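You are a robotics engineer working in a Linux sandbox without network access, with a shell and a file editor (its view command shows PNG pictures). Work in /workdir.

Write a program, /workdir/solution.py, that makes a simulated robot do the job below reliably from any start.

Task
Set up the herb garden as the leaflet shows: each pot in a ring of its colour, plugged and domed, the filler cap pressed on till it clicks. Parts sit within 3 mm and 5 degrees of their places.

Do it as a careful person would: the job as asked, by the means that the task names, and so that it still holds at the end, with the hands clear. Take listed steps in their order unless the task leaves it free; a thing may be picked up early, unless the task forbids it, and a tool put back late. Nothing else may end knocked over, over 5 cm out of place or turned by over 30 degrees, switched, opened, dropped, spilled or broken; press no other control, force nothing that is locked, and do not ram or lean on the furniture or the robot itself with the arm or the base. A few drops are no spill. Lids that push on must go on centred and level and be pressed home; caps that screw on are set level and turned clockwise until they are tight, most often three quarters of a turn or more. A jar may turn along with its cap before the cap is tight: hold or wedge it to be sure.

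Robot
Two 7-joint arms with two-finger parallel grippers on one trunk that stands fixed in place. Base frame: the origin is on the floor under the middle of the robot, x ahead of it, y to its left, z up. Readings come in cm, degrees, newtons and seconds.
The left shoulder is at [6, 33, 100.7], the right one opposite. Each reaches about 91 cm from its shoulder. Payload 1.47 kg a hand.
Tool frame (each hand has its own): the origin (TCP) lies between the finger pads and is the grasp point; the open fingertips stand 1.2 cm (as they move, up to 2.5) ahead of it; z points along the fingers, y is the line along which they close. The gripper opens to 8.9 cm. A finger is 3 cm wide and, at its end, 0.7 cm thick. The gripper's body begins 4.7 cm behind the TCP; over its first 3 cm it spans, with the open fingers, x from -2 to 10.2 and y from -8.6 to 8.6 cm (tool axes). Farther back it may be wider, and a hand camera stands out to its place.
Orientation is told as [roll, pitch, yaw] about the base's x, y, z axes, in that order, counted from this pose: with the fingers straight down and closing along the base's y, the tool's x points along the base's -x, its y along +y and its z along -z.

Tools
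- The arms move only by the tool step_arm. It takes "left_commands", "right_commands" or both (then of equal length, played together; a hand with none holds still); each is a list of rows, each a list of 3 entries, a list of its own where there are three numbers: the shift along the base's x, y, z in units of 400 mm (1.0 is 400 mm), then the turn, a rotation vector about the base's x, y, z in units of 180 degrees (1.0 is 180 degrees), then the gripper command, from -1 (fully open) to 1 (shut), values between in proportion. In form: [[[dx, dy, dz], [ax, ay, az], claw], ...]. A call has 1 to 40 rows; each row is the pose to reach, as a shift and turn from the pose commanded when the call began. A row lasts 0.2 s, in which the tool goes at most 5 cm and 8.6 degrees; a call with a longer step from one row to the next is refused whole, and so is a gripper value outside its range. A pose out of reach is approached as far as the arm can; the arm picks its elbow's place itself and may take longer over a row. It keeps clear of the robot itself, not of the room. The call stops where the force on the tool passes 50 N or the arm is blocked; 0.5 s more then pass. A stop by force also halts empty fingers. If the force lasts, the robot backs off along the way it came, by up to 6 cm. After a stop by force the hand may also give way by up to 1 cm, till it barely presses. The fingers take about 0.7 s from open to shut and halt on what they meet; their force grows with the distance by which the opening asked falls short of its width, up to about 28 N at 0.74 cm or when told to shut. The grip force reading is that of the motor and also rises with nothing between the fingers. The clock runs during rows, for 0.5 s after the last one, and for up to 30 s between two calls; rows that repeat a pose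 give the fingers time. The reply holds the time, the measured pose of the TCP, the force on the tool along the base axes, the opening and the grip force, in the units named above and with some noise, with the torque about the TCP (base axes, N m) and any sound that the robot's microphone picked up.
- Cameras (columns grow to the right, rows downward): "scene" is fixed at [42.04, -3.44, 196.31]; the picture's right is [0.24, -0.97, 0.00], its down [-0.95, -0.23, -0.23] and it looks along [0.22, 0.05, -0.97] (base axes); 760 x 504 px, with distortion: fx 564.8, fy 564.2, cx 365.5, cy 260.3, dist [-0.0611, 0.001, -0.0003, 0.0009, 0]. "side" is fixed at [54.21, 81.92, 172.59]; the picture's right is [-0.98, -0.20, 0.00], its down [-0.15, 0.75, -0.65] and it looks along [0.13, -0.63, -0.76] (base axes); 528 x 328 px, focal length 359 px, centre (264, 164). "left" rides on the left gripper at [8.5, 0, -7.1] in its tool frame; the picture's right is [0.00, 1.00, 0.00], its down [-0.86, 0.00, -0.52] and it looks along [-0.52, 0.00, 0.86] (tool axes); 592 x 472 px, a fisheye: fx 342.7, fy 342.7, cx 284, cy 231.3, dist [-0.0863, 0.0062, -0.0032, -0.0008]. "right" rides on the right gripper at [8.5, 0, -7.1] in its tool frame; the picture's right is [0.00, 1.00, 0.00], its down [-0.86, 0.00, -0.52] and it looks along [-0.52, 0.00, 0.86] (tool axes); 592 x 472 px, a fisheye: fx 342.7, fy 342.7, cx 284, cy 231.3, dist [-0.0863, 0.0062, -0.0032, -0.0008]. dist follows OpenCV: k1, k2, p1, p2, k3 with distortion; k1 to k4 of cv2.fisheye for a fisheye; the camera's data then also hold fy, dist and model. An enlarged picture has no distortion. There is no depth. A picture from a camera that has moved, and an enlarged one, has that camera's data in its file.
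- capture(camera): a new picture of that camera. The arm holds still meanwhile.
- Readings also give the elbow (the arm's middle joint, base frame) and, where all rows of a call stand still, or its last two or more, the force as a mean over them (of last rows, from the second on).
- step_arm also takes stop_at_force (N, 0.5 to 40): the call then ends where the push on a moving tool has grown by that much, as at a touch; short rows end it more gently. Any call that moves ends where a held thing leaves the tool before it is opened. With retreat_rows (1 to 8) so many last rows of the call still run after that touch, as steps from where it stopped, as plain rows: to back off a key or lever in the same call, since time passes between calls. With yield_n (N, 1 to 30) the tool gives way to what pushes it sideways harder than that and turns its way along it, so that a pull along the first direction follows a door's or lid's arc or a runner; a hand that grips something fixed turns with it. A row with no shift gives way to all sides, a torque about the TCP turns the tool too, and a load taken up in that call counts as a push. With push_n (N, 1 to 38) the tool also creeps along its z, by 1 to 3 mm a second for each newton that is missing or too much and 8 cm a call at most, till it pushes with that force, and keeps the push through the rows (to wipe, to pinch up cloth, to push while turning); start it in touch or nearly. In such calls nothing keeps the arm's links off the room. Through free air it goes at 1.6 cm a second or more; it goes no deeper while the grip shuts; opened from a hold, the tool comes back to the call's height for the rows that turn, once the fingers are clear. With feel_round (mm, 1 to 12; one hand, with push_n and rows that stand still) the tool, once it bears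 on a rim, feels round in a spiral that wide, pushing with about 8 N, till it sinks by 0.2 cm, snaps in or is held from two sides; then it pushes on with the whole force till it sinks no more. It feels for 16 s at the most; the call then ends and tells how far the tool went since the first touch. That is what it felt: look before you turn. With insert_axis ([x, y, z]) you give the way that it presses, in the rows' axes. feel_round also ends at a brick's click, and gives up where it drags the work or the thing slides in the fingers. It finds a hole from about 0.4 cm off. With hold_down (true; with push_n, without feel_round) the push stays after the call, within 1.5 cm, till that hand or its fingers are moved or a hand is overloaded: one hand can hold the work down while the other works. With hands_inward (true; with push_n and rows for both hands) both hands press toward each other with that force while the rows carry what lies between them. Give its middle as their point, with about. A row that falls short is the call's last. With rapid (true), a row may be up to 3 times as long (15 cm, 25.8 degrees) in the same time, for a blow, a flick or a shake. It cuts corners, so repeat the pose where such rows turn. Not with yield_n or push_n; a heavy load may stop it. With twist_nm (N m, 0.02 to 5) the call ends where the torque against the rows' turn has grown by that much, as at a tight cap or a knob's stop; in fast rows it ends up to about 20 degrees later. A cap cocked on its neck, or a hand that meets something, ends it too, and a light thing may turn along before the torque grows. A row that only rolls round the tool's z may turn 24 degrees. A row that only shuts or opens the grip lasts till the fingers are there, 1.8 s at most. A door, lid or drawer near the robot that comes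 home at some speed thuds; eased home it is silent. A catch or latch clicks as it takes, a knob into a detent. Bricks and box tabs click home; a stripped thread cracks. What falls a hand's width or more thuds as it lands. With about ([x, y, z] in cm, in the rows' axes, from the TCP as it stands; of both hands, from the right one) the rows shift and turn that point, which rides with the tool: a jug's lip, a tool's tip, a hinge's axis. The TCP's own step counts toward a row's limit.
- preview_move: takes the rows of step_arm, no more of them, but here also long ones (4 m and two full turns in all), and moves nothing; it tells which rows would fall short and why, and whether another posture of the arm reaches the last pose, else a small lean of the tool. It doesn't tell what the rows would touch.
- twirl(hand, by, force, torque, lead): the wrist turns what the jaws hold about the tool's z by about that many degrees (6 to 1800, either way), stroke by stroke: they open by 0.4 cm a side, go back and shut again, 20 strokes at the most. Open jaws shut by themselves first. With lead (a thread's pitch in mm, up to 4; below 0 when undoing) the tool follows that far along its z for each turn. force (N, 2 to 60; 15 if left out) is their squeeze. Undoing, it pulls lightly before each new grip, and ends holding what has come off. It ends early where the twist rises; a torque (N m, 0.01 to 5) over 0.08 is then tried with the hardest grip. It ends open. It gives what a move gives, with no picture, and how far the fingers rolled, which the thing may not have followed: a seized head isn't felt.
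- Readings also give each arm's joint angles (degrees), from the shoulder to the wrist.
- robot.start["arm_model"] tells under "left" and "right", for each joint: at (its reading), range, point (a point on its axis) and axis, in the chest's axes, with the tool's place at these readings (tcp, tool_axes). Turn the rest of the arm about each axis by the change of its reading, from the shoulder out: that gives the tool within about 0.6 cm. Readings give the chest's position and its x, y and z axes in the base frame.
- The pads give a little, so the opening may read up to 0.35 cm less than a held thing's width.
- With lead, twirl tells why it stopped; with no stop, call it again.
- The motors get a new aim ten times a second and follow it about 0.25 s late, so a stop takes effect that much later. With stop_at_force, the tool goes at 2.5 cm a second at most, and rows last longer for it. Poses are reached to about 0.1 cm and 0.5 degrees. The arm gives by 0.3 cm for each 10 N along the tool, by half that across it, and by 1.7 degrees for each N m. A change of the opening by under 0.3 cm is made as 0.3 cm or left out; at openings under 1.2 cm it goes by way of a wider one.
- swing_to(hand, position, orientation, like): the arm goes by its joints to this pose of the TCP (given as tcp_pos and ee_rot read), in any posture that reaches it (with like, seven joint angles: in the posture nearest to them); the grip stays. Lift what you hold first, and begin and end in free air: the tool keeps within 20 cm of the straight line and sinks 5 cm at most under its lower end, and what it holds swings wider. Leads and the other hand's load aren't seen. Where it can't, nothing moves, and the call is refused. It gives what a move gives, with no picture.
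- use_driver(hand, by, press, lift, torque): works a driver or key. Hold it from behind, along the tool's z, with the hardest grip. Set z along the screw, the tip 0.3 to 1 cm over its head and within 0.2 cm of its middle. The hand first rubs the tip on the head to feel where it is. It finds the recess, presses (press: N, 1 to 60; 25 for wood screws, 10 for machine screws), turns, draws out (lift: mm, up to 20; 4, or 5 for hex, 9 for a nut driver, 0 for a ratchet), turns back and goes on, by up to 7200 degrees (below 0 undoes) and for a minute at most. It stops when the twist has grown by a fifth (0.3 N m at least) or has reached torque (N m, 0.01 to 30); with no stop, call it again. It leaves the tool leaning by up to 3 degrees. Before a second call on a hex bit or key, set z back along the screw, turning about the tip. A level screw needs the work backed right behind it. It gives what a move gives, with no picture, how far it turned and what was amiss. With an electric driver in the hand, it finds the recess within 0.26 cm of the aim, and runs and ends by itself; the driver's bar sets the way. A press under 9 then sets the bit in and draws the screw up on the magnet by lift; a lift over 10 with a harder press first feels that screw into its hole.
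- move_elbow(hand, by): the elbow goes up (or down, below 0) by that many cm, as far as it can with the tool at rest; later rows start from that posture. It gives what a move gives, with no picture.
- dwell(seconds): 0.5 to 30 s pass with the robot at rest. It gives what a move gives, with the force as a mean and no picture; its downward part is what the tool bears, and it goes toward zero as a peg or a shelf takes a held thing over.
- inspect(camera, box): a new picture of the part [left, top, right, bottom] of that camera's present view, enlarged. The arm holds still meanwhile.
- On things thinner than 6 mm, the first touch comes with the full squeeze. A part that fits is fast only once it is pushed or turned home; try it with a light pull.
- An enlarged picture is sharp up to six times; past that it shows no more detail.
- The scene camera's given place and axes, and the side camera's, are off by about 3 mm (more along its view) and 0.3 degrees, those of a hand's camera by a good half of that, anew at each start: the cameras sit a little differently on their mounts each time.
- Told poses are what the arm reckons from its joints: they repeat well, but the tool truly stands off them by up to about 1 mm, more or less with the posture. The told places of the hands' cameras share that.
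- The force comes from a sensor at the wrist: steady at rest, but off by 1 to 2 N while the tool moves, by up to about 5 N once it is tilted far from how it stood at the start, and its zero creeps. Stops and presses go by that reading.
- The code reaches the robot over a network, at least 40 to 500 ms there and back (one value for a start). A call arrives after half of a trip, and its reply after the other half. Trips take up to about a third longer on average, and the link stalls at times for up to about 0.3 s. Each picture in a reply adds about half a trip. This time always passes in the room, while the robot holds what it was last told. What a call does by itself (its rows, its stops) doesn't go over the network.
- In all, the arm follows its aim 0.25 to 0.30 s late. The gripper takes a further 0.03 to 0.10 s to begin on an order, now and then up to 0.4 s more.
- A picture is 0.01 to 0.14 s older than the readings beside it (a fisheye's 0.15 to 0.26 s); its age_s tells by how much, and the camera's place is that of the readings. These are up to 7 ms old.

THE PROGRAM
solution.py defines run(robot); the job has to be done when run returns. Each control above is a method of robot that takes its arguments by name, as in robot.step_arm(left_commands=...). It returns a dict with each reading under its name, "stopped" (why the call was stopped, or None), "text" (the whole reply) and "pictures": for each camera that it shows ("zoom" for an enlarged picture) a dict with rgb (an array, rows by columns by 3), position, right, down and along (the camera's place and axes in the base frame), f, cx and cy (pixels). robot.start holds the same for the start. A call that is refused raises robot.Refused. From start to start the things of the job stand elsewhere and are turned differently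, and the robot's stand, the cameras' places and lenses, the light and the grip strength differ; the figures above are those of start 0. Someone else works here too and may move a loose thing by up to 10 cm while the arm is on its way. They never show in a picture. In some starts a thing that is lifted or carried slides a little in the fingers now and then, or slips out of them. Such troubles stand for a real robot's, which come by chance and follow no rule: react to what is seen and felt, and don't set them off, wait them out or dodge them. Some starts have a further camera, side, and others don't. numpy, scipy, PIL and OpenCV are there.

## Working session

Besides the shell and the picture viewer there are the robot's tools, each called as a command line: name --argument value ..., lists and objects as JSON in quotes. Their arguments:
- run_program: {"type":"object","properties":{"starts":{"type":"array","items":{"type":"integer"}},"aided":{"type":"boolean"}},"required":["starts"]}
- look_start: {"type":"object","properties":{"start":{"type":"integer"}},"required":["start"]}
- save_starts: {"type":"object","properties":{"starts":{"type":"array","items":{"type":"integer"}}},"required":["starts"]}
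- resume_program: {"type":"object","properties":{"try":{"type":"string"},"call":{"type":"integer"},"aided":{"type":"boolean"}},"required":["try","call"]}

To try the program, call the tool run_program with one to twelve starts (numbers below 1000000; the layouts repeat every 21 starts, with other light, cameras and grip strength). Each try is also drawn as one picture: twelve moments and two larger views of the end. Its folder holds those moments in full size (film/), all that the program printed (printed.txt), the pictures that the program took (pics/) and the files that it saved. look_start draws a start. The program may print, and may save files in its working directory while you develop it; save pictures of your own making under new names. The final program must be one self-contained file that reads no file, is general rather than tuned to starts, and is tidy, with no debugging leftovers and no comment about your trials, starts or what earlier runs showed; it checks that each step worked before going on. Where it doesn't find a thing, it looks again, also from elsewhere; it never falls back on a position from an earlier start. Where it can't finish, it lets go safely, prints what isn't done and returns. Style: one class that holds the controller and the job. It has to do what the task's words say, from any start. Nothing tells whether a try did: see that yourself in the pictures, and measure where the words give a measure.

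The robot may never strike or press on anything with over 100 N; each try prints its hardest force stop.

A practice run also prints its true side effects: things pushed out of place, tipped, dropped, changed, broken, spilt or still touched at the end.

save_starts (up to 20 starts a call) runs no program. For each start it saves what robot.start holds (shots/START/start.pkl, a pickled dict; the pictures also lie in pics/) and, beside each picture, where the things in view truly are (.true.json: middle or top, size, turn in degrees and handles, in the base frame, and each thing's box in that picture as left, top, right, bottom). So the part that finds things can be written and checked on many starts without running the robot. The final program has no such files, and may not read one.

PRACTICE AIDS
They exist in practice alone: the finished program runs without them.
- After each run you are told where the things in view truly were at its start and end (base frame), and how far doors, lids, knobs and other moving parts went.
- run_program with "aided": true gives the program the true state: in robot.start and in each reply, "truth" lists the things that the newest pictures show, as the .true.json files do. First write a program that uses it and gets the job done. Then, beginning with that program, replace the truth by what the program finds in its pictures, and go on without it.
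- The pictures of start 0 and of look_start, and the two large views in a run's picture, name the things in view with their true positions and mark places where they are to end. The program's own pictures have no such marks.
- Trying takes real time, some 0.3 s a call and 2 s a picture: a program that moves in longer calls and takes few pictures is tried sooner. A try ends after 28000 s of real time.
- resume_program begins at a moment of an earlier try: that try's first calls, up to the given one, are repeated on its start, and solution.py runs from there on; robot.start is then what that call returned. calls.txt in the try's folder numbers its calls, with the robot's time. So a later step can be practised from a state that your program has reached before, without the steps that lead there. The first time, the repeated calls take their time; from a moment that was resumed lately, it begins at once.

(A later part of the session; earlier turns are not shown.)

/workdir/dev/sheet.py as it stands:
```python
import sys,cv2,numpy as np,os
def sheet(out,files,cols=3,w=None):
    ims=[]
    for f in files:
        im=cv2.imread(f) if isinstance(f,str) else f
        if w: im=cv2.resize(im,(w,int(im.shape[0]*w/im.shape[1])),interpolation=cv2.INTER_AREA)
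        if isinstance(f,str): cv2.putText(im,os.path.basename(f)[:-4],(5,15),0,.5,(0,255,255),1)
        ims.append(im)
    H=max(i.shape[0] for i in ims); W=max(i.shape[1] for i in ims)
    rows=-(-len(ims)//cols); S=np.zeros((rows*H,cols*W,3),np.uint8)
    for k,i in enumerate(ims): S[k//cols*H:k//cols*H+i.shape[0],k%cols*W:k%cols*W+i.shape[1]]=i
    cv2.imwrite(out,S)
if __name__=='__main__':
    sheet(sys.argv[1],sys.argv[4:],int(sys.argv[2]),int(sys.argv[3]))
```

```bash
cd /workdir; wc -l dev/*.py; sed -n 1,420p dev/sol.py
```

```text
    12 dev/a1.py
    11 dev/a2.py
   188 dev/aided.py
   372 dev/aided2.py
    44 dev/base.py
     7 dev/build.py
     5 dev/data.py
    54 dev/dbg.py
    26 dev/g1.py
    22 dev/g2.py
    83 dev/harness.py
    42 dev/kin.py
   348 dev/p1.py
    10 dev/s1.py
    19 dev/s2.py
    15 dev/s3.py
    14 dev/sheet.py
    12 dev/show.py
  1054 dev/sol.py
    18 dev/t1.py
    35 dev/t2.py
    41 dev/t3.py
    28 dev/t4.py
    29 dev/t5.py
    28 dev/t6.py
    32 dev/u.py
   161 dev/vis.py
  2710 total
"""Sets up the herb garden: deck, pots, plugs, domes and filler cap, in the leaflet's order.

The fixed camera tells roughly where things are. A hand's camera then measures each thing just before it is
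taken, once more in the fingers, and after it is let go. Lengths are in cm, angles in degrees, forces in N.
"""
from types import SimpleNamespace as Record

import cv2
import numpy as np
from scipy.spatial.transform import Rotation

UP = np.array([0.0, 0.0, 1.0])
LEVEL = np.eye(3)


# ---------------------------------------------------------------- geometry

def turn(vector):
    """Rotation matrix of a rotation vector."""
    return Rotation.from_rotvec(vector, degrees=True).as_matrix()


def turn_between(start, end):
    """Rotation vector that takes one set of axes to another."""
    return Rotation.from_matrix(end @ start.T).as_rotvec(degrees=True)


def heading(azimuth):
    return np.array([np.cos(np.radians(azimuth)), np.sin(np.radians(azimuth)), 0.0])


def angle_of(cosine):
    return np.degrees(np.arccos(np.clip(cosine, -1, 1)))


def lean_of(frame):
    return angle_of(frame.axes[2, 2])


def leaning(azimuth, lean):
    """Axes of a thing whose top leans toward the azimuth."""
    return turn(azimuth * UP) @ turn([0, lean, 0])


def apart(a, b):
    """Distance of two places as seen from above."""
    return float(np.hypot(a[0] - b[0], a[1] - b[1]))


def pose(place, axes=LEVEL):
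    """A frame: its origin and a matrix whose columns are its axes."""
    return Record(place=np.array(place, float), axes=axes)


def placed(frame, points):
    """Points given in a frame, as they lie outside it."""
    return frame.place + np.asarray(points, float) @ frame.axes.T


def nested(frame, inner):
    return pose(placed(frame, inner.place), frame.axes @ inner.axes)


def inverse(frame):
    return pose(-frame.place @ frame.axes, frame.axes.T)


def raised(frame, height):
    return pose(frame.place + height * UP, frame.axes)


def circle(radius, height, at=(0.0, 0.0), count=40):
    a = np.arange(count) * 2 * np.pi / count
    return np.c_[at[0] + radius * np.cos(a), at[1] + radius * np.sin(a), np.full(count, height)]


def lathe(*profile):
    """Points of a convex body of revolution, from (radius, height) pairs."""
    return np.vstack([circle(radius, height) for radius, height in profile])


def lattice(xs, ys, zs):
    return np.stack(np.meshgrid(xs, ys, zs, indexing="ij"), -1).reshape(-1, 3).astype(float)


def block(xs, ys, zs, step):
    """Points that fill a box, at most a step apart."""
    return lattice(*(np.linspace(a, b, int(abs(b - a) / step) + 2) for a, b in (xs, ys, zs)))


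def rectangle(xs, ys):
    """Points along the sides of a rectangle, about a centimetre apart."""
    ends = lattice(xs, ys, [0])[[0, 2, 3, 1, 0]]
    return np.vstack([np.linspace(a, b, int(np.linalg.norm(b - a)) + 2)[1:-1] for a, b in zip(ends, ends[1:])])


# ---------------------------------------------------------------- the kit

COLOURS = {  # hue from, hue to, saturation from, saturation to
    "green": (85, 165, 0.38, 1.0), "yellow": (34, 62, 0.58, 1.0), "purple": (250, 340, 0.2, 1.0),
    "blue": (185, 240, 0.25, 1.0), "brown": (5, 38, 0.22, 0.68), "sage": (60, 130, 0.15, 0.5),
    "pale": (0, 360, 0.0, 0.45),
}
POT_COLOURS = ("green", "yellow", "purple")

TABLE_HEIGHT = 76.0
TRAY_FLOOR = 0.4
DECK_ON_RAILS = 2.2
DECK_ON_TANK = 5.0

# The deck's frame lies at the foot of its knob, x toward the back row and y away from the filler.
# The tank's frame is that of a deck that sits in it. The frame of a round part lies in the middle of its foot.
RINGS = lattice([3.9, -3.9], [11.25, 3.75, -3.75], [0])[[0, 3, 1, 4, 2, 5]]
NECK = np.array([-4.0, -9.0, 0.0])
DECK_CORNER = np.array([-7.75, -11.25, -0.6])

# A shape has convex bodies, whose outline shows; marks, which are loops of points with the kind of line that they
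# show as and the side (1 above, -1 below, 0 both) that they show from; points inside its paint; and the size of
# the finest detail (grain) that a search has to heed.
SHAPES = {
    "tank": Record(bodies=[np.vstack([circle(0.5, at[2], at, 16) for at in lattice([-7.72, 7.72], [-11.22, 14.72], [0.25, -5])])],
                   outline="green", count=120, marks=[], paint=lattice([-5, 0, 5], np.linspace(-8, 12, 5), [-0.5]),
                   colours=("sage",), grain=0.25, middle=(0, 1.75, 0), radius=15.0),
    "deck": Record(bodies=[], outline="edge", count=0,
                   marks=[(circle(3.0, 0, at), "tinted", 1) for at in RINGS] + [(rectangle([-7.73, 7.73], [-11.22, 14.72]), "edge", 1)],
                   paint=np.vstack([circle(2.6, 0, at, 6) for at in RINGS]),
                   colours=POT_COLOURS, grain=0.25, middle=(0, 1.75, 0), radius=15.0),
    "pot": Record(bodies=[lathe((1.7, 0), (2.0, 2.8)), lathe((2.585, 2.8), (2.585, 3.1)), lathe((2.12, 3.1), (2.12, 4.3))],
                  outline="edge", count=48,
                  marks=[(circle(2.12, 4.3), "edge", 1), (circle(1.83, 4.3), "edge", 1), (circle(1.7, 0), "edge", -1)],
                  paint=np.vstack([circle(1.98, 4.2, count=8), circle(2.3, 3.0, count=8)]),
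                  colours=POT_COLOURS, grain=0.12, middle=(0, 0, 2.5), radius=2.6),
    "plug": Record(bodies=[lathe((1.305, 0), (1.63, 2.6), (1.63, 5.1))], outline="edge", count=56,
                   marks=[(circle(1.63, 5.1, count=24), "edge", 1), (circle(0.29, 5.1, count=16), "dark", 1),
                          (circle(1.305, 0, count=24), "edge", -1)],
                   paint=np.vstack([circle(1.2, 4.7, count=8), circle(0.9, 0.8, count=6)]),
                   colours=("brown",), grain=0.12, middle=(0, 0, 2.6), radius=1.65),
    "dome": Record(bodies=[lathe((2.57, 0), (2.53, 3.0), (2.35, 3.6), (1.8, 4.15), (0.9, 4.5))], outline="edge", count=40,
                   marks=[(circle(2.567, 0.25, count=56), "bright", 0), (circle(0.29, 4.51, count=8), "dark", 1)],
                   paint=np.vstack([circle(1.8, 0.5, count=8), circle(1.8, 3.0, count=8)]),
                   colours=("pale",), grain=0.08, middle=(0, 0, 2.2), radius=2.6),
    "cap": Record(bodies=[lathe((1.53, 0), (1.53, 1.9))], outline="edge", count=56,
                  marks=[(circle(1.53, 1.9, count=24), "edge", 1), (circle(1.2, 0, count=24), "edge", -1)],
                  paint=np.vstack([circle(1.3, 1.6, count=8), circle(1.3, 0.3, count=8)]),
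                  colours=("blue",), grain=0.12, middle=(0, 0, 1.0), radius=1.55),
}

# How a part is taken: the width and the height of the lowest point of the pads, from its top's side and from its
# foot's; how far the fingers shut past that width; and how far they may stand back from the part's axis.
GRIPS = {
    "deck": Record(top=(2.1, 0.7), foot=None, squeeze=0.9, setbacks=(0.7,)),
    "pot": Record(top=(4.25, 3.25), foot=(3.9, 2.4), squeeze=0.45, setbacks=(0.0,)),
    "plug": Record(top=(3.26, 4.1), foot=(3.26, 3.6), squeeze=0.45, setbacks=(0.0,)),
    "dome": Record(top=(5.06, 1.3), foot=(5.1, 2.2), squeeze=0.45, setbacks=(0.2, 0.8)),
    "cap": Record(top=(3.06, 0.4), foot=(3.06, 1.4), squeeze=0.45, setbacks=(0.0, 0.5)),
}

# Height of a seated part's foot over the deck, and of the rim that it has to pass on its way there.
SEATS = {"pot": (-2.8, 0.0), "plug": (-2.45, 1.5), "dome": (0.3, 2.65), "cap": (0.1, 0.8)}


def middle_of(thing):
    return placed(thing, SHAPES[thing.kind].middle)


def surface_of(kind):
    """Points that span a thing, in its own frame."""
    return np.vstack(SHAPES[kind].bodies or [lattice([-7.75, 7.75], [-11.25, 14.75], [-0.6, 0])])


def resting(kind, floor, axes):
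    """Height and axes of a part that rests on a floor."""
    return floor - (surface_of(kind) @ axes[2]).min(), axes


def upset_axes():
    """The ways in which a round part that has fallen may lie."""
    return [leaning(0, 180)] + [leaning(azimuth, lean) for lean, step in ((22, 60), (76, 15), (90, 15))
                                for azimuth in range(0, 360, step)]


# ---------------------------------------------------------------- seeing

def project(pic, points):
    """Pixels of points given in the base frame."""
    d = np.asarray(points, float) - pic["position"]
    x, y, z = d @ pic["right"], d @ pic["down"], d @ pic["along"]
    k = pic.get("dist")
    if k is not None and pic["model"] == "fisheye":
        r = np.hypot(x, y) + 1e-9
        t = np.minimum(np.arctan2(r, z), 1.45)
        s = t * (1 + k[0] * t**2 + k[1] * t**4 + k[2] * t**6 + k[3] * t**8) / r
        u, v = x * s, y * s
    else:
        u, v = x / np.maximum(z, 0.1), y / np.maximum(z, 0.1)
        if k is not None:
            q = np.minimum(u * u + v * v, 2.0)
            s = 1 + k[0] * q + k[1] * q**2 + k[4] * q**3
            u, v = (u * s + 2 * k[2] * u * v + k[3] * (q + 2 * u * u),
                    v * s + 2 * k[3] * u * v + k[2] * (q + 2 * v * v))
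    return np.stack([pic["f"] * u + pic["cx"], pic.get("fy", pic["f"]) * v + pic["cy"]], -1)


def scale_at(pic, place):
    """Pixels to a centimetre at a place."""
    return np.linalg.norm(project(pic, place + 0.1 * pic["down"]) - project(pic, place)) * 10


def sample(image, pixels):
    pixels = pixels.astype(np.float32)
    return cv2.remap(image, pixels[..., 0], pixels[..., 1], cv2.INTER_LINEAR)


def prepared(pic):
    """The picture with a smoothed copy and a mask of where nothing is known to block the view."""
    clear = np.zeros(pic["rgb"].shape[:2], np.float32)
    clear[4:-4, 4:-4] = 1
    return dict(pic, soft=cv2.GaussianBlur(pic["rgb"].astype(np.float32), (0, 0), 0.8), clear=clear, maps={})


def masked(pic, bodies):
    """The picture with what lies behind some convex bodies left out."""
    clear = pic["clear"].copy()
    for body in bodies:
        cv2.fillConvexPoly(clear, cv2.convexHull(np.clip(project(pic, body), -9000, 9000).astype(np.int32)), 0)
    return dict(pic, clear=clear)


def colour_mask(pic, colours):
    hue, saturation, _ = cv2.split(cv2.cvtColor(pic["soft"], cv2.COLOR_RGB2HSV))
    return np.any([(hue >= a) & (hue <= b) & (saturation >= c) & (saturation <= d)
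                   for a, b, c, d in (COLOURS[name] for name in colours)], 0).astype(np.float32)


def colour_share(pics, points, colour):
    """The share of the visible ones of some points that show in a colour."""
    clear = np.array([sample(pic["clear"], project(pic, points)[None]) for pic in pics])
    painted = np.array([sample(colour_mask(pic, [colour]), project(pic, points)[None]) for pic in pics])
    return float((painted * clear).sum() / max(clear.sum(), 1))


def contour(pic, shape, frame):
    """Points of a shape (in its own frame) that show as lines, their normals in the picture, and their kinds."""
    points, normals, kinds, hulls = [np.zeros((0, 3))], [np.zeros((0, 2))], [], []
    for body in shape.bodies:
        pixels = project(pic, placed(frame, body))
        order = cv2.convexHull(pixels.astype(np.float32), returnPoints=False)[:, 0]
        hulls.append((body[order], pixels[order], np.roll(pixels[order], -1, 0) - pixels[order]))
    for i, (ring, _, sides) in enumerate(hulls):
        length = np.linalg.norm(sides, axis=1) + 1e-9
        ends = np.cumsum(length)
        at = (np.arange(shape.count) + 0.5) * ends[-1] / shape.count
        j = np.searchsorted(ends, at)
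        share = ((at - ends[j]) / length[j] + 1)[:, None]
        own = ring[j] * (1 - share) + np.roll(ring, -1, 0)[j] * share
        pixels = project(pic, placed(frame, own))
        free = np.ones(shape.count, bool)
        for _, cover, edges in hulls[:i] + hulls[i + 1:]:
            free &= ((pixels[:, None] - cover) * edges[:, ::-1] * [1, -1]).sum(2).max(1) > 0
        points.append(own[free])
        normals.append((sides[j, ::-1] * [1, -1] / length[j, None])[free])
        kinds += [shape.outline] * free.sum()
    for loop, kind, side in shape.marks:
        view = placed(inverse(frame), pic["position"]) - loop.mean(0)
        if side == 0 or side * view[2] > 0.3 * np.linalg.norm(view):
            pixels = project(pic, placed(frame, loop))
            along = np.roll(pixels, -1, 0) - np.roll(pixels, 1, 0)
            normal = along[:, ::-1] * [1, -1] / (np.linalg.norm(along, axis=1)[:, None] + 1e-9)
            points.append(loop)
            normals.append(normal * np.sign((normal * (pixels - pixels.mean(0))).sum()))
            kinds += [kind] * len(loop)
    return np.vstack(points), np.vstack(normals), np.array(kinds)


def line_maps(pic, shrink):
    """How clearly the shrunk picture shows an edge (maps 0 to 7) or a bright line (8 to 15) in eight directions."""
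    if shrink not in pic["maps"]:
        image = cv2.resize(pic["rgb"].astype(np.float32), None, fx=shrink, fy=shrink, interpolation=cv2.INTER_AREA)
        image = cv2.GaussianBlur(image, (0, 0), 0.7)
        grey = image.mean(2)
        level = cv2.blur(grey, (9, 9)) + 25
        tint = image - 0.65 * grey[..., None]
        dx, dy = (cv2.Sobel(tint, -1, i, 1 - i) / 8 for i in (1, 0))
        ways = [(np.cos(a), np.sin(a)) for a in np.arange(8) * np.pi / 8]
        edges = np.array([np.linalg.norm(dx * c + dy * s, axis=2) for c, s in ways]) / level
        pixels = np.dstack(np.meshgrid(np.arange(grey.shape[1]), np.arange(grey.shape[0])))
        ridges = np.array([grey - np.maximum(sample(grey, pixels + way), sample(grey, pixels - way))
                           for way in 2 * np.array(ways)]) / level
        maps = []
        for lines in (edges, ridges):
            floor = np.percentile(np.abs(lines), 40) + 0.001
            clean = np.maximum(lines - np.maximum(np.roll(lines, 4, 0), 0), 0)**2
            maps += [cv2.dilate(m, np.ones((2, 2), np.uint8)) for m in clean / (clean + (2.5 * floor)**2)]
        pic["maps"][shrink] = np.array(maps, np.float32)
    return pic["maps"][shrink]


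def search(pic, shape, colours, centre, half, stances):
    """Try a shape with its middle anywhere within half of a centre, in some stances (a height and axes each).

    Gives the promising frames with their scores, the best first."""
    shrink = min(1.0, round(1 / (shape.grain * scale_at(pic, centre)), 2))
    maps = line_maps(pic, shrink)
    size = maps.shape[:0:-1]
    clear, paint = (cv2.resize(m, size, interpolation=cv2.INTER_AREA) for m in (pic["clear"], colour_mask(pic, colours)))
    maps = np.concatenate([maps * clear + 0.3 * (1 - clear), [paint * clear + 0.4 * (1 - clear)]])

    def read(points, layers, shifts):
        at, ahead, aside = (((project(pic, points + way) + 0.5) * shrink).astype(np.float32) for way in np.eye(3, k=-1))
        u, v = (np.clip((at[:, i] + shifts @ np.array([ahead - at, aside - at])[..., i]).astype(np.int32), 0, size[i] - 1)
                for i in (0, 1))
        return maps[layers, v, u].mean(1)

    cells = int(np.ceil(2 * half / min(25.0, np.linalg.norm(centre - pic["position"]) / 2.5)))
    middles = (np.arange(cells) + 0.5) * 2 * half / cells - half
    steps = np.arange(-half / cells, half / cells, 1.3 * shape.grain)
    grid = lattice(steps, steps, [0])[:, :2].astype(np.float32)
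    tries = []
    for middle in centre + lattice(middles, middles, [0]):
        for height, axes in stances:
            frame = pose([*(middle - axes @ shape.middle)[:2], height], axes)
            own, normals, kinds = contour(pic, shape, frame)
            shifts = grid[read(placed(frame, shape.paint[::5]), 16, grid) > 0.3]
            if len(own) < 10 or not len(shifts):
                continue
            lines = placed(frame, own)
            layers = np.round(np.arctan2(normals[:, 1], normals[:, 0]) * 8 / np.pi).astype(int) % 8 + 8 * (kinds == "bright")
            painted = read(placed(frame, shape.paint), 16, shifts)
            keep = np.argsort(-read(lines[::5], layers[::5], shifts) * painted)[:len(grid) // 25 + 30]
            shifts = shifts[keep]
            score = read(lines, layers, shifts) * painted[keep]
            while score.max() > 0.3:
                best = score.argmax()
                tries.append(Record(place=frame.place + [*shifts[best], 0], axes=axes, score=float(score[best])))
                score[np.linalg.norm(shifts - shifts[best], axis=1) < 2] = 0
    return sorted(tries, key=lambda frame: -frame.score)


def find_lines(pic, pixels, normals, kinds, scale, reach):
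    """How far (cm) along each normal the picture shows the wanted kind of line, and how clearly."""
    step = max(0.6, scale * 0.012)
    span = max(1, round(max(1.0, scale * 0.03) / step))
    half = int(reach * scale / step) + 2 * span + 2
    offsets = np.arange(-half, half + 1) * step
    sideways = max(1.0, 0.05 * scale) * normals[:, None, ::-1] * [1, -1]
    path = pixels[:, None] + offsets[:, None] * normals[:, None]
    colour = sum(sample(pic["soft"], path + i * sideways) for i in (-1, 0, 1)) / 3
    grey = colour.mean(2)
    chroma = np.linalg.norm(colour - grey[..., None], axis=2)

    def rise(values):
        return np.roll(values, -span, 1) - np.roll(values, span, 1)

    responses = {
        "edge": np.linalg.norm(rise(colour - 0.65 * grey[..., None]), axis=2),
        "dark": 0.6 * rise(grey),
        "tinted": -rise(chroma),
        "green": -rise(colour[..., 1] - colour[..., 0]),
        "bright": grey - np.maximum(np.roll(grey, 2 * span, 1), np.roll(grey, -2 * span, 1)),
    }
    strength = sum(response * (kinds == kind)[:, None] for kind, response in responses.items())
    strength /= grey.mean(1, keepdims=True) + 25
    near = np.abs(offsets) <= reach * scale + step
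    near[:2 * span + 1] = near[-2 * span - 1:] = False
    peak = (strength >= np.roll(strength, 1, 1)) & (strength > np.roll(strength, -1, 1)) & near
    best = (np.maximum(strength, 0) * peak * np.exp(-0.6 * (offsets / (reach * scale + step))**2)).argmax(1)
    row = np.arange(len(best))
    a, b, c = (strength[row, np.clip(best + i, 0, len(offsets) - 1)] for i in (-1, 0, 1))
    fine = np.clip(0.5 * (a - c) / np.minimum(a - 2 * b + c, -1e-9), -0.5, 0.5)
    return (offsets[best] + fine * step) / scale, np.maximum(b, 0) * peak[row, best]


def leeway(shift, rise, lean=0.0, spin=0.0, axes=LEVEL):
    """The ways in which a pose may well be off, as rows of a shift and a turn, told along the given axes."""
    sizes = np.r_[np.broadcast_to(shift, 2), rise, np.broadcast_to(lean, 2), spin]
    return (np.kron(np.eye(2), axes.T) * sizes[:, None])[sizes > 0]


def fit(pics, shape, start, freedom, reach=0.35):
    """Fit a shape to the lines of some pictures, looking for them within an ever shorter reach.

    Gives its frame, with the share (match) and the number (support) of its visible lines that were found."""
    def frame_of(values):
        change = values @ freedom
        pivot = placed(start, shape.middle)
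        return pose(pivot + change[:3] + turn(change[3:]) @ (start.place - pivot), turn(change[3:]) @ start.axes)

    state = np.zeros(len(freedom))
    for reach in np.geomspace(reach, 0.1, 3 + int(4 * reach)):
        now, *nearby = (frame_of(values) for values in state + 0.01 * np.eye(len(state) + 1, len(state), k=-1))
        found = []
        for pic in pics:
            own, normals, kinds = contour(pic, shape, now)
            pixels = project(pic, placed(now, own))
            seen = sample(pic["clear"], pixels[None])[0] > 0.99 if len(own) else np.zeros(0, bool)
            if seen.sum() >= max(10, 0.15 * len(own)):
                own, normals, kinds, pixels = own[seen], normals[seen], kinds[seen], pixels[seen]
                scale = scale_at(pic, placed(now, own.mean(0)))
                slopes = [((project(pic, placed(frame, own)) - pixels) * normals).sum(1) * 100 / scale for frame in nearby]
                found.append(np.column_stack([*find_lines(pic, pixels, normals, kinds, scale, reach),
                                              np.full(len(own), max(0.025, 0.4 / scale)), *slopes]))
        if not found:
            return Record(place=start.place, axes=start.axes, match=0.0, support=0.0)
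        found = np.vstack(found)
        offset, trust, noise, slopes = found[:, 0], np.clip((found[:, 1] - 0.015) / 0.05, 0, 1), found[:, 2], found[:, 3:]
        change = np.zeros(len(state))
        for width in np.geomspace(reach, max(noise.min(), reach / 4), 5):
            weighted = slopes.T * trust / (1 + ((offset - slopes @ change) / width)**2)**2 / (4 * noise)**2
            change = np.linalg.solve(weighted @ slopes + np.eye(len(state)), weighted @ offset - state)
        state = state + change
    hits = trust * (np.abs(offset - slopes @ change) < 2.2 * noise)
    return Record(**vars(frame_of(state)), match=float(hits.mean()), support=float(hits.sum()))


# ---------------------------------------------------------------- the robot

SHOULDERS = {"left": np.array([6.0, 33.0, 100.7]), "right": np.array([6.0, -33.0, 100.7])}
FINGERS_DOWN = np.diag([-1.0, 1.0, -1.0])
WIDEST = 8.9
CAMERA = np.array([8.5, 0.0, -7.1])
```

```bash
cd /workdir; cat dev/harness.py; cat dev/build.py; cat dev/u.py
```

```text
# ================================================================ harness (development only)
import sys, pickle, time, builtins, traceback
LOGF = open('log.txt', 'w'); LOG = []; TRUTH = [None]; JOB = [None]
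def say(*a): builtins.print(*a, file=LOGF, flush=True)
def print(*a): say('>>>', *a); builtins.print(*a)
def r2(v, n=2): return np.round(np.asarray(v, float), n).tolist()
def caller(skip=()):
    f = sys._getframe(2); names = []
    while f and len(names) < 3:
        n = f.f_code.co_name
        if not n.startswith(('<', 'w_')) and n not in skip: names.append(n)
        f = f.f_back
    return '<'.join(names)
NAMES = dict(tank='tank', deck='deck', pot='net pot', plug='plug', dome='dome', cap='filler cap')
def true_near(kind, frame, truth):
    T = [t for t in truth or [] if NAMES[kind] in t['name']]
    if not T: return ''
    m = placed(frame, SHAPES[kind].middle)
    t = min(T, key=lambda t: apart(t['centre'], m))
    if apart(t['centre'], m) > 4: return 'true: none near'
    z = frame.place[2] - t['foot_top_z'][0] - {'tank': 5, 'deck': .6}.get(kind, 0)
    s = f"err {r2(m[:2] - t['centre'][:2])} dz {z:.2f} truetilt {t.get('tilt')}"
    if kind in ('tank', 'deck'): s += f" dyaw {np.degrees(np.arctan2(frame.axes[1, 0], frame.axes[0, 0])) - t['yaw'] - 90:.1f}"
    return s
class Proxy:
    def __init__(s, robot): s.r = robot; s.start = robot.start; s.Refused = robot.Refused; TRUTH[0] = robot.start.get('truth')
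    def __getattr__(s, name):
        def w_call(**k):
            try: r = getattr(s.r, name)(**k)
            except s.Refused as e: say('REFUSED', name, e); raise
            if r.get('truth'): TRUTH[0] = r['truth']
            j = JOB[0]
            if name in ('step_arm', 'swing_to'):
                h = j.hand; t = tool_of(r, h)
                say(f"  {caller(('move',))} {h[0]} {r2(t.place)} w {r[h + '_width']} {r[h + '_grip_force']} F {r[h + '_wrist_force']} q {np.round(r[h + '_joint angles']).astype(int).tolist()} t {r['clock']}",
                    ('STOP ' + r['stopped'][:75]) if r['stopped'] else '', ('HEARD ' + r['heard']) if r.get('heard') else '')
                if j.load and r.get('truth'): say('        held', true_near(j.load.part.kind, nested(t, j.load.hold), r['truth']))
            elif name == 'preview_move':
                if 'every row is in reach' not in r['text']: say('  PREVIEW', r['text'][:400])
            elif name in ('inspect', 'capture'):
                pic = list(r['pictures'].values())[0]; pic['index'] = len(LOG)
                LOG.append(dict(tag=caller(('enlarge', 'look', 'look_from', 'examine')), cam=k['camera'], pic=dict(pic), truth=r.get('truth'), hand=j.hand,
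                                state={k: v for k, v in j.readings.items() if k not in ('pictures', 'arm_model', 'truth')}, errors=dict(j.camera_errors), fits=[],
                                garden=j.garden and pose(j.garden.place, j.garden.axes), seats=[dict(vars(x)) for x in j.seats],
                                load=j.load and dict(kind=j.load.part.kind, hold=j.load.hold)))
                say('  PIC', len(LOG) - 1, LOG[-1]['tag'], k['camera'])
            return r
        return w_call
_fit = fit
def w_fit(pics, shape, start, freedom, *a, **k):
    r = _fit(pics, shape, start, freedom, *a, **k)
    kind = next((n for n, s in SHAPES.items() if s.marks is shape.marks), None); who = caller()
    LOG[pics[-1]['index']]['fits'].append(dict(kind=kind, who=who, start=pose(start.place, start.axes), out=r, pics=[p['index'] for p in pics]))
    if not who.startswith(('spot_parts', 'identify')):
        say(f"    fit {who} {kind} m {r.match:.2f} n {r.support:.0f} moved {r2(r.place - start.place)} {r2(turn_between(start.axes, r.axes), 1)}", true_near(kind, r, TRUTH[0]) if kind else '')
    return r
fit = w_fit
def wrap(name, show):
    f = getattr(Gardener, name)
    def w_method(self, *a, **k):
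        t = time.process_time(); r = f(self, *a, **k); say(f"== {name} [{time.process_time() - t:.1f}s]", show(self, r, *a)); return r
    setattr(Gardener, name, w_method)
def tilt_az(plan, part):
    o = []
    for f in (part, plan.end):
        t = nested(f, plan.grip); o.append((round(float(np.degrees(np.arctan2(t.axes[0, 1], -t.axes[1, 1])))), round(float(np.degrees(np.arctan2(t.axes[2, 0], -t.axes[2, 2]))))))
    return o
wrap('identify', lambda s, r, pics, thing, st, fr: f"{thing.kind} m {r.match:.2f} n {r.support:.0f} " + (f"{r2(r.place)} lean {lean_of(r):.1f} " + true_near(thing.kind, r, TRUTH[0]) if r.match else ''))
wrap('survey', lambda s, r, *a: ' '.join(f"\n      {p.colour} {p.kind} {r2(middle_of(p), 1)} lean {lean_of(p):.0f} q {p.quality:.2f}" for p in s.parts))
wrap('choose', lambda s, r, part, goals: f"{part.kind} {r.hand} cost {r.cost:.2f} az/tilt {tilt_az(r, part)} to {r2(r.end.place, 1)} lean {lean_of(r.end):.0f}")
wrap('lower', lambda s, r, *a: f"dz {r:.2f}")
wrap('sits', lambda s, r, seat, *a: f"{seat.kind} {r}")
wrap('fill', lambda s, r, seat: f"{seat.colour} {seat.kind} {r}\n")
#EXTRA
def run(robot):
    JOB[0] = Gardener(Proxy(robot))
    try: JOB[0].run()
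    except BaseException: say(traceback.format_exc()); raise
    finally:
        for e in LOG: e['pic']['rgb'] = cv2.imencode('.png', e['pic']['rgb'])[1]
        pickle.dump(dict(log=LOG), open('log.pkl', 'wb'))
import sys
s=open('/workdir/dev/sol.py').read()
if len(sys.argv)>1:
    h=open('/workdir/dev/harness.py').read()
    for e in sys.argv[2:]: h=h.replace('#EXTRA',open('/workdir/dev/'+e).read()+'\n#EXTRA')
    s+=h
compile(s,'solution.py','exec'); open('/workdir/solution.py','w').write(s)
import sys,pickle,glob,json,time; sys.path.insert(0,'/workdir/dev')
from sol import *
from sheet import sheet
def load(run):
    L=pickle.load(open(f'/workdir/runs/{run}/log.pkl','rb'))['log']
    return L
def pic_of(e):
    """the picture as Gardener.look gives it"""
    p=dict(e['pic']); 
    if p['rgb'].ndim<3: p['rgb']=cv2.imdecode(p['rgb'],1)
    p=prepared(p)
    if e['cam']=='scene': return p
    g=Gardener.__new__(Gardener); g.hand=e['cam']; g.readings=e['state']; g.camera_errors=e['errors']; g.enlarge=lambda *a:p
    return g.look(None,None)
def draw(pic,shape=None,frame=None,im=None,k=1,col=(0,0,255),gain=1.4):
    if im is None:
        im=np.clip(pic['rgb'][...,::-1]*gain,0,255).astype(np.uint8); im[pic['clear']<.5]=im[pic['clear']<.5]//2+np.uint8([60,0,0])
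        im=cv2.resize(im,None,fx=k,fy=k,interpolation=cv2.INTER_CUBIC)
    if shape is not None:
        own,n,_=contour(pic,shape,frame)
        for u,v in (project(pic,placed(frame,own))+.5)*k-.5: cv2.circle(im,(int(u*8),int(v*8)),8,col,-1,cv2.LINE_AA,3)
    return im
def foot(t): return np.array([*t['centre'][:2],t['foot_top_z'][0]])
def view(L,i,k=1,gain=1.4):
    e=L[i]; pic=pic_of(e); im=draw(pic,k=k,gain=gain)
    F=[f for x in L[i:i+2] for f in x['fits'] if i in f['pics'] and f['kind']]
    I=[f for f in F if f['who'].startswith('identify')]; F=[f for f in F if not f['who'].startswith(('identify','spot'))]
    if I: F.append(max(I,key=lambda f:f['out'].match*f['out'].support))
    for f in F: draw(pic,SHAPES[f['kind']],f['out'],im,k)
    cv2.putText(im,f"{i} {e['tag'].split('<')[0]} "+' '.join(f"{f['out'].match:.2f}" for f in F),(5,22),0,.7,(0,255,255),2); return im
if __name__=='__main__':
    L=load(sys.argv[1]); sheet('/workdir/v/a.png',[view(L,int(i)) for i in sys.argv[4:]],int(sys.argv[2]),int(sys.argv[3]))
```

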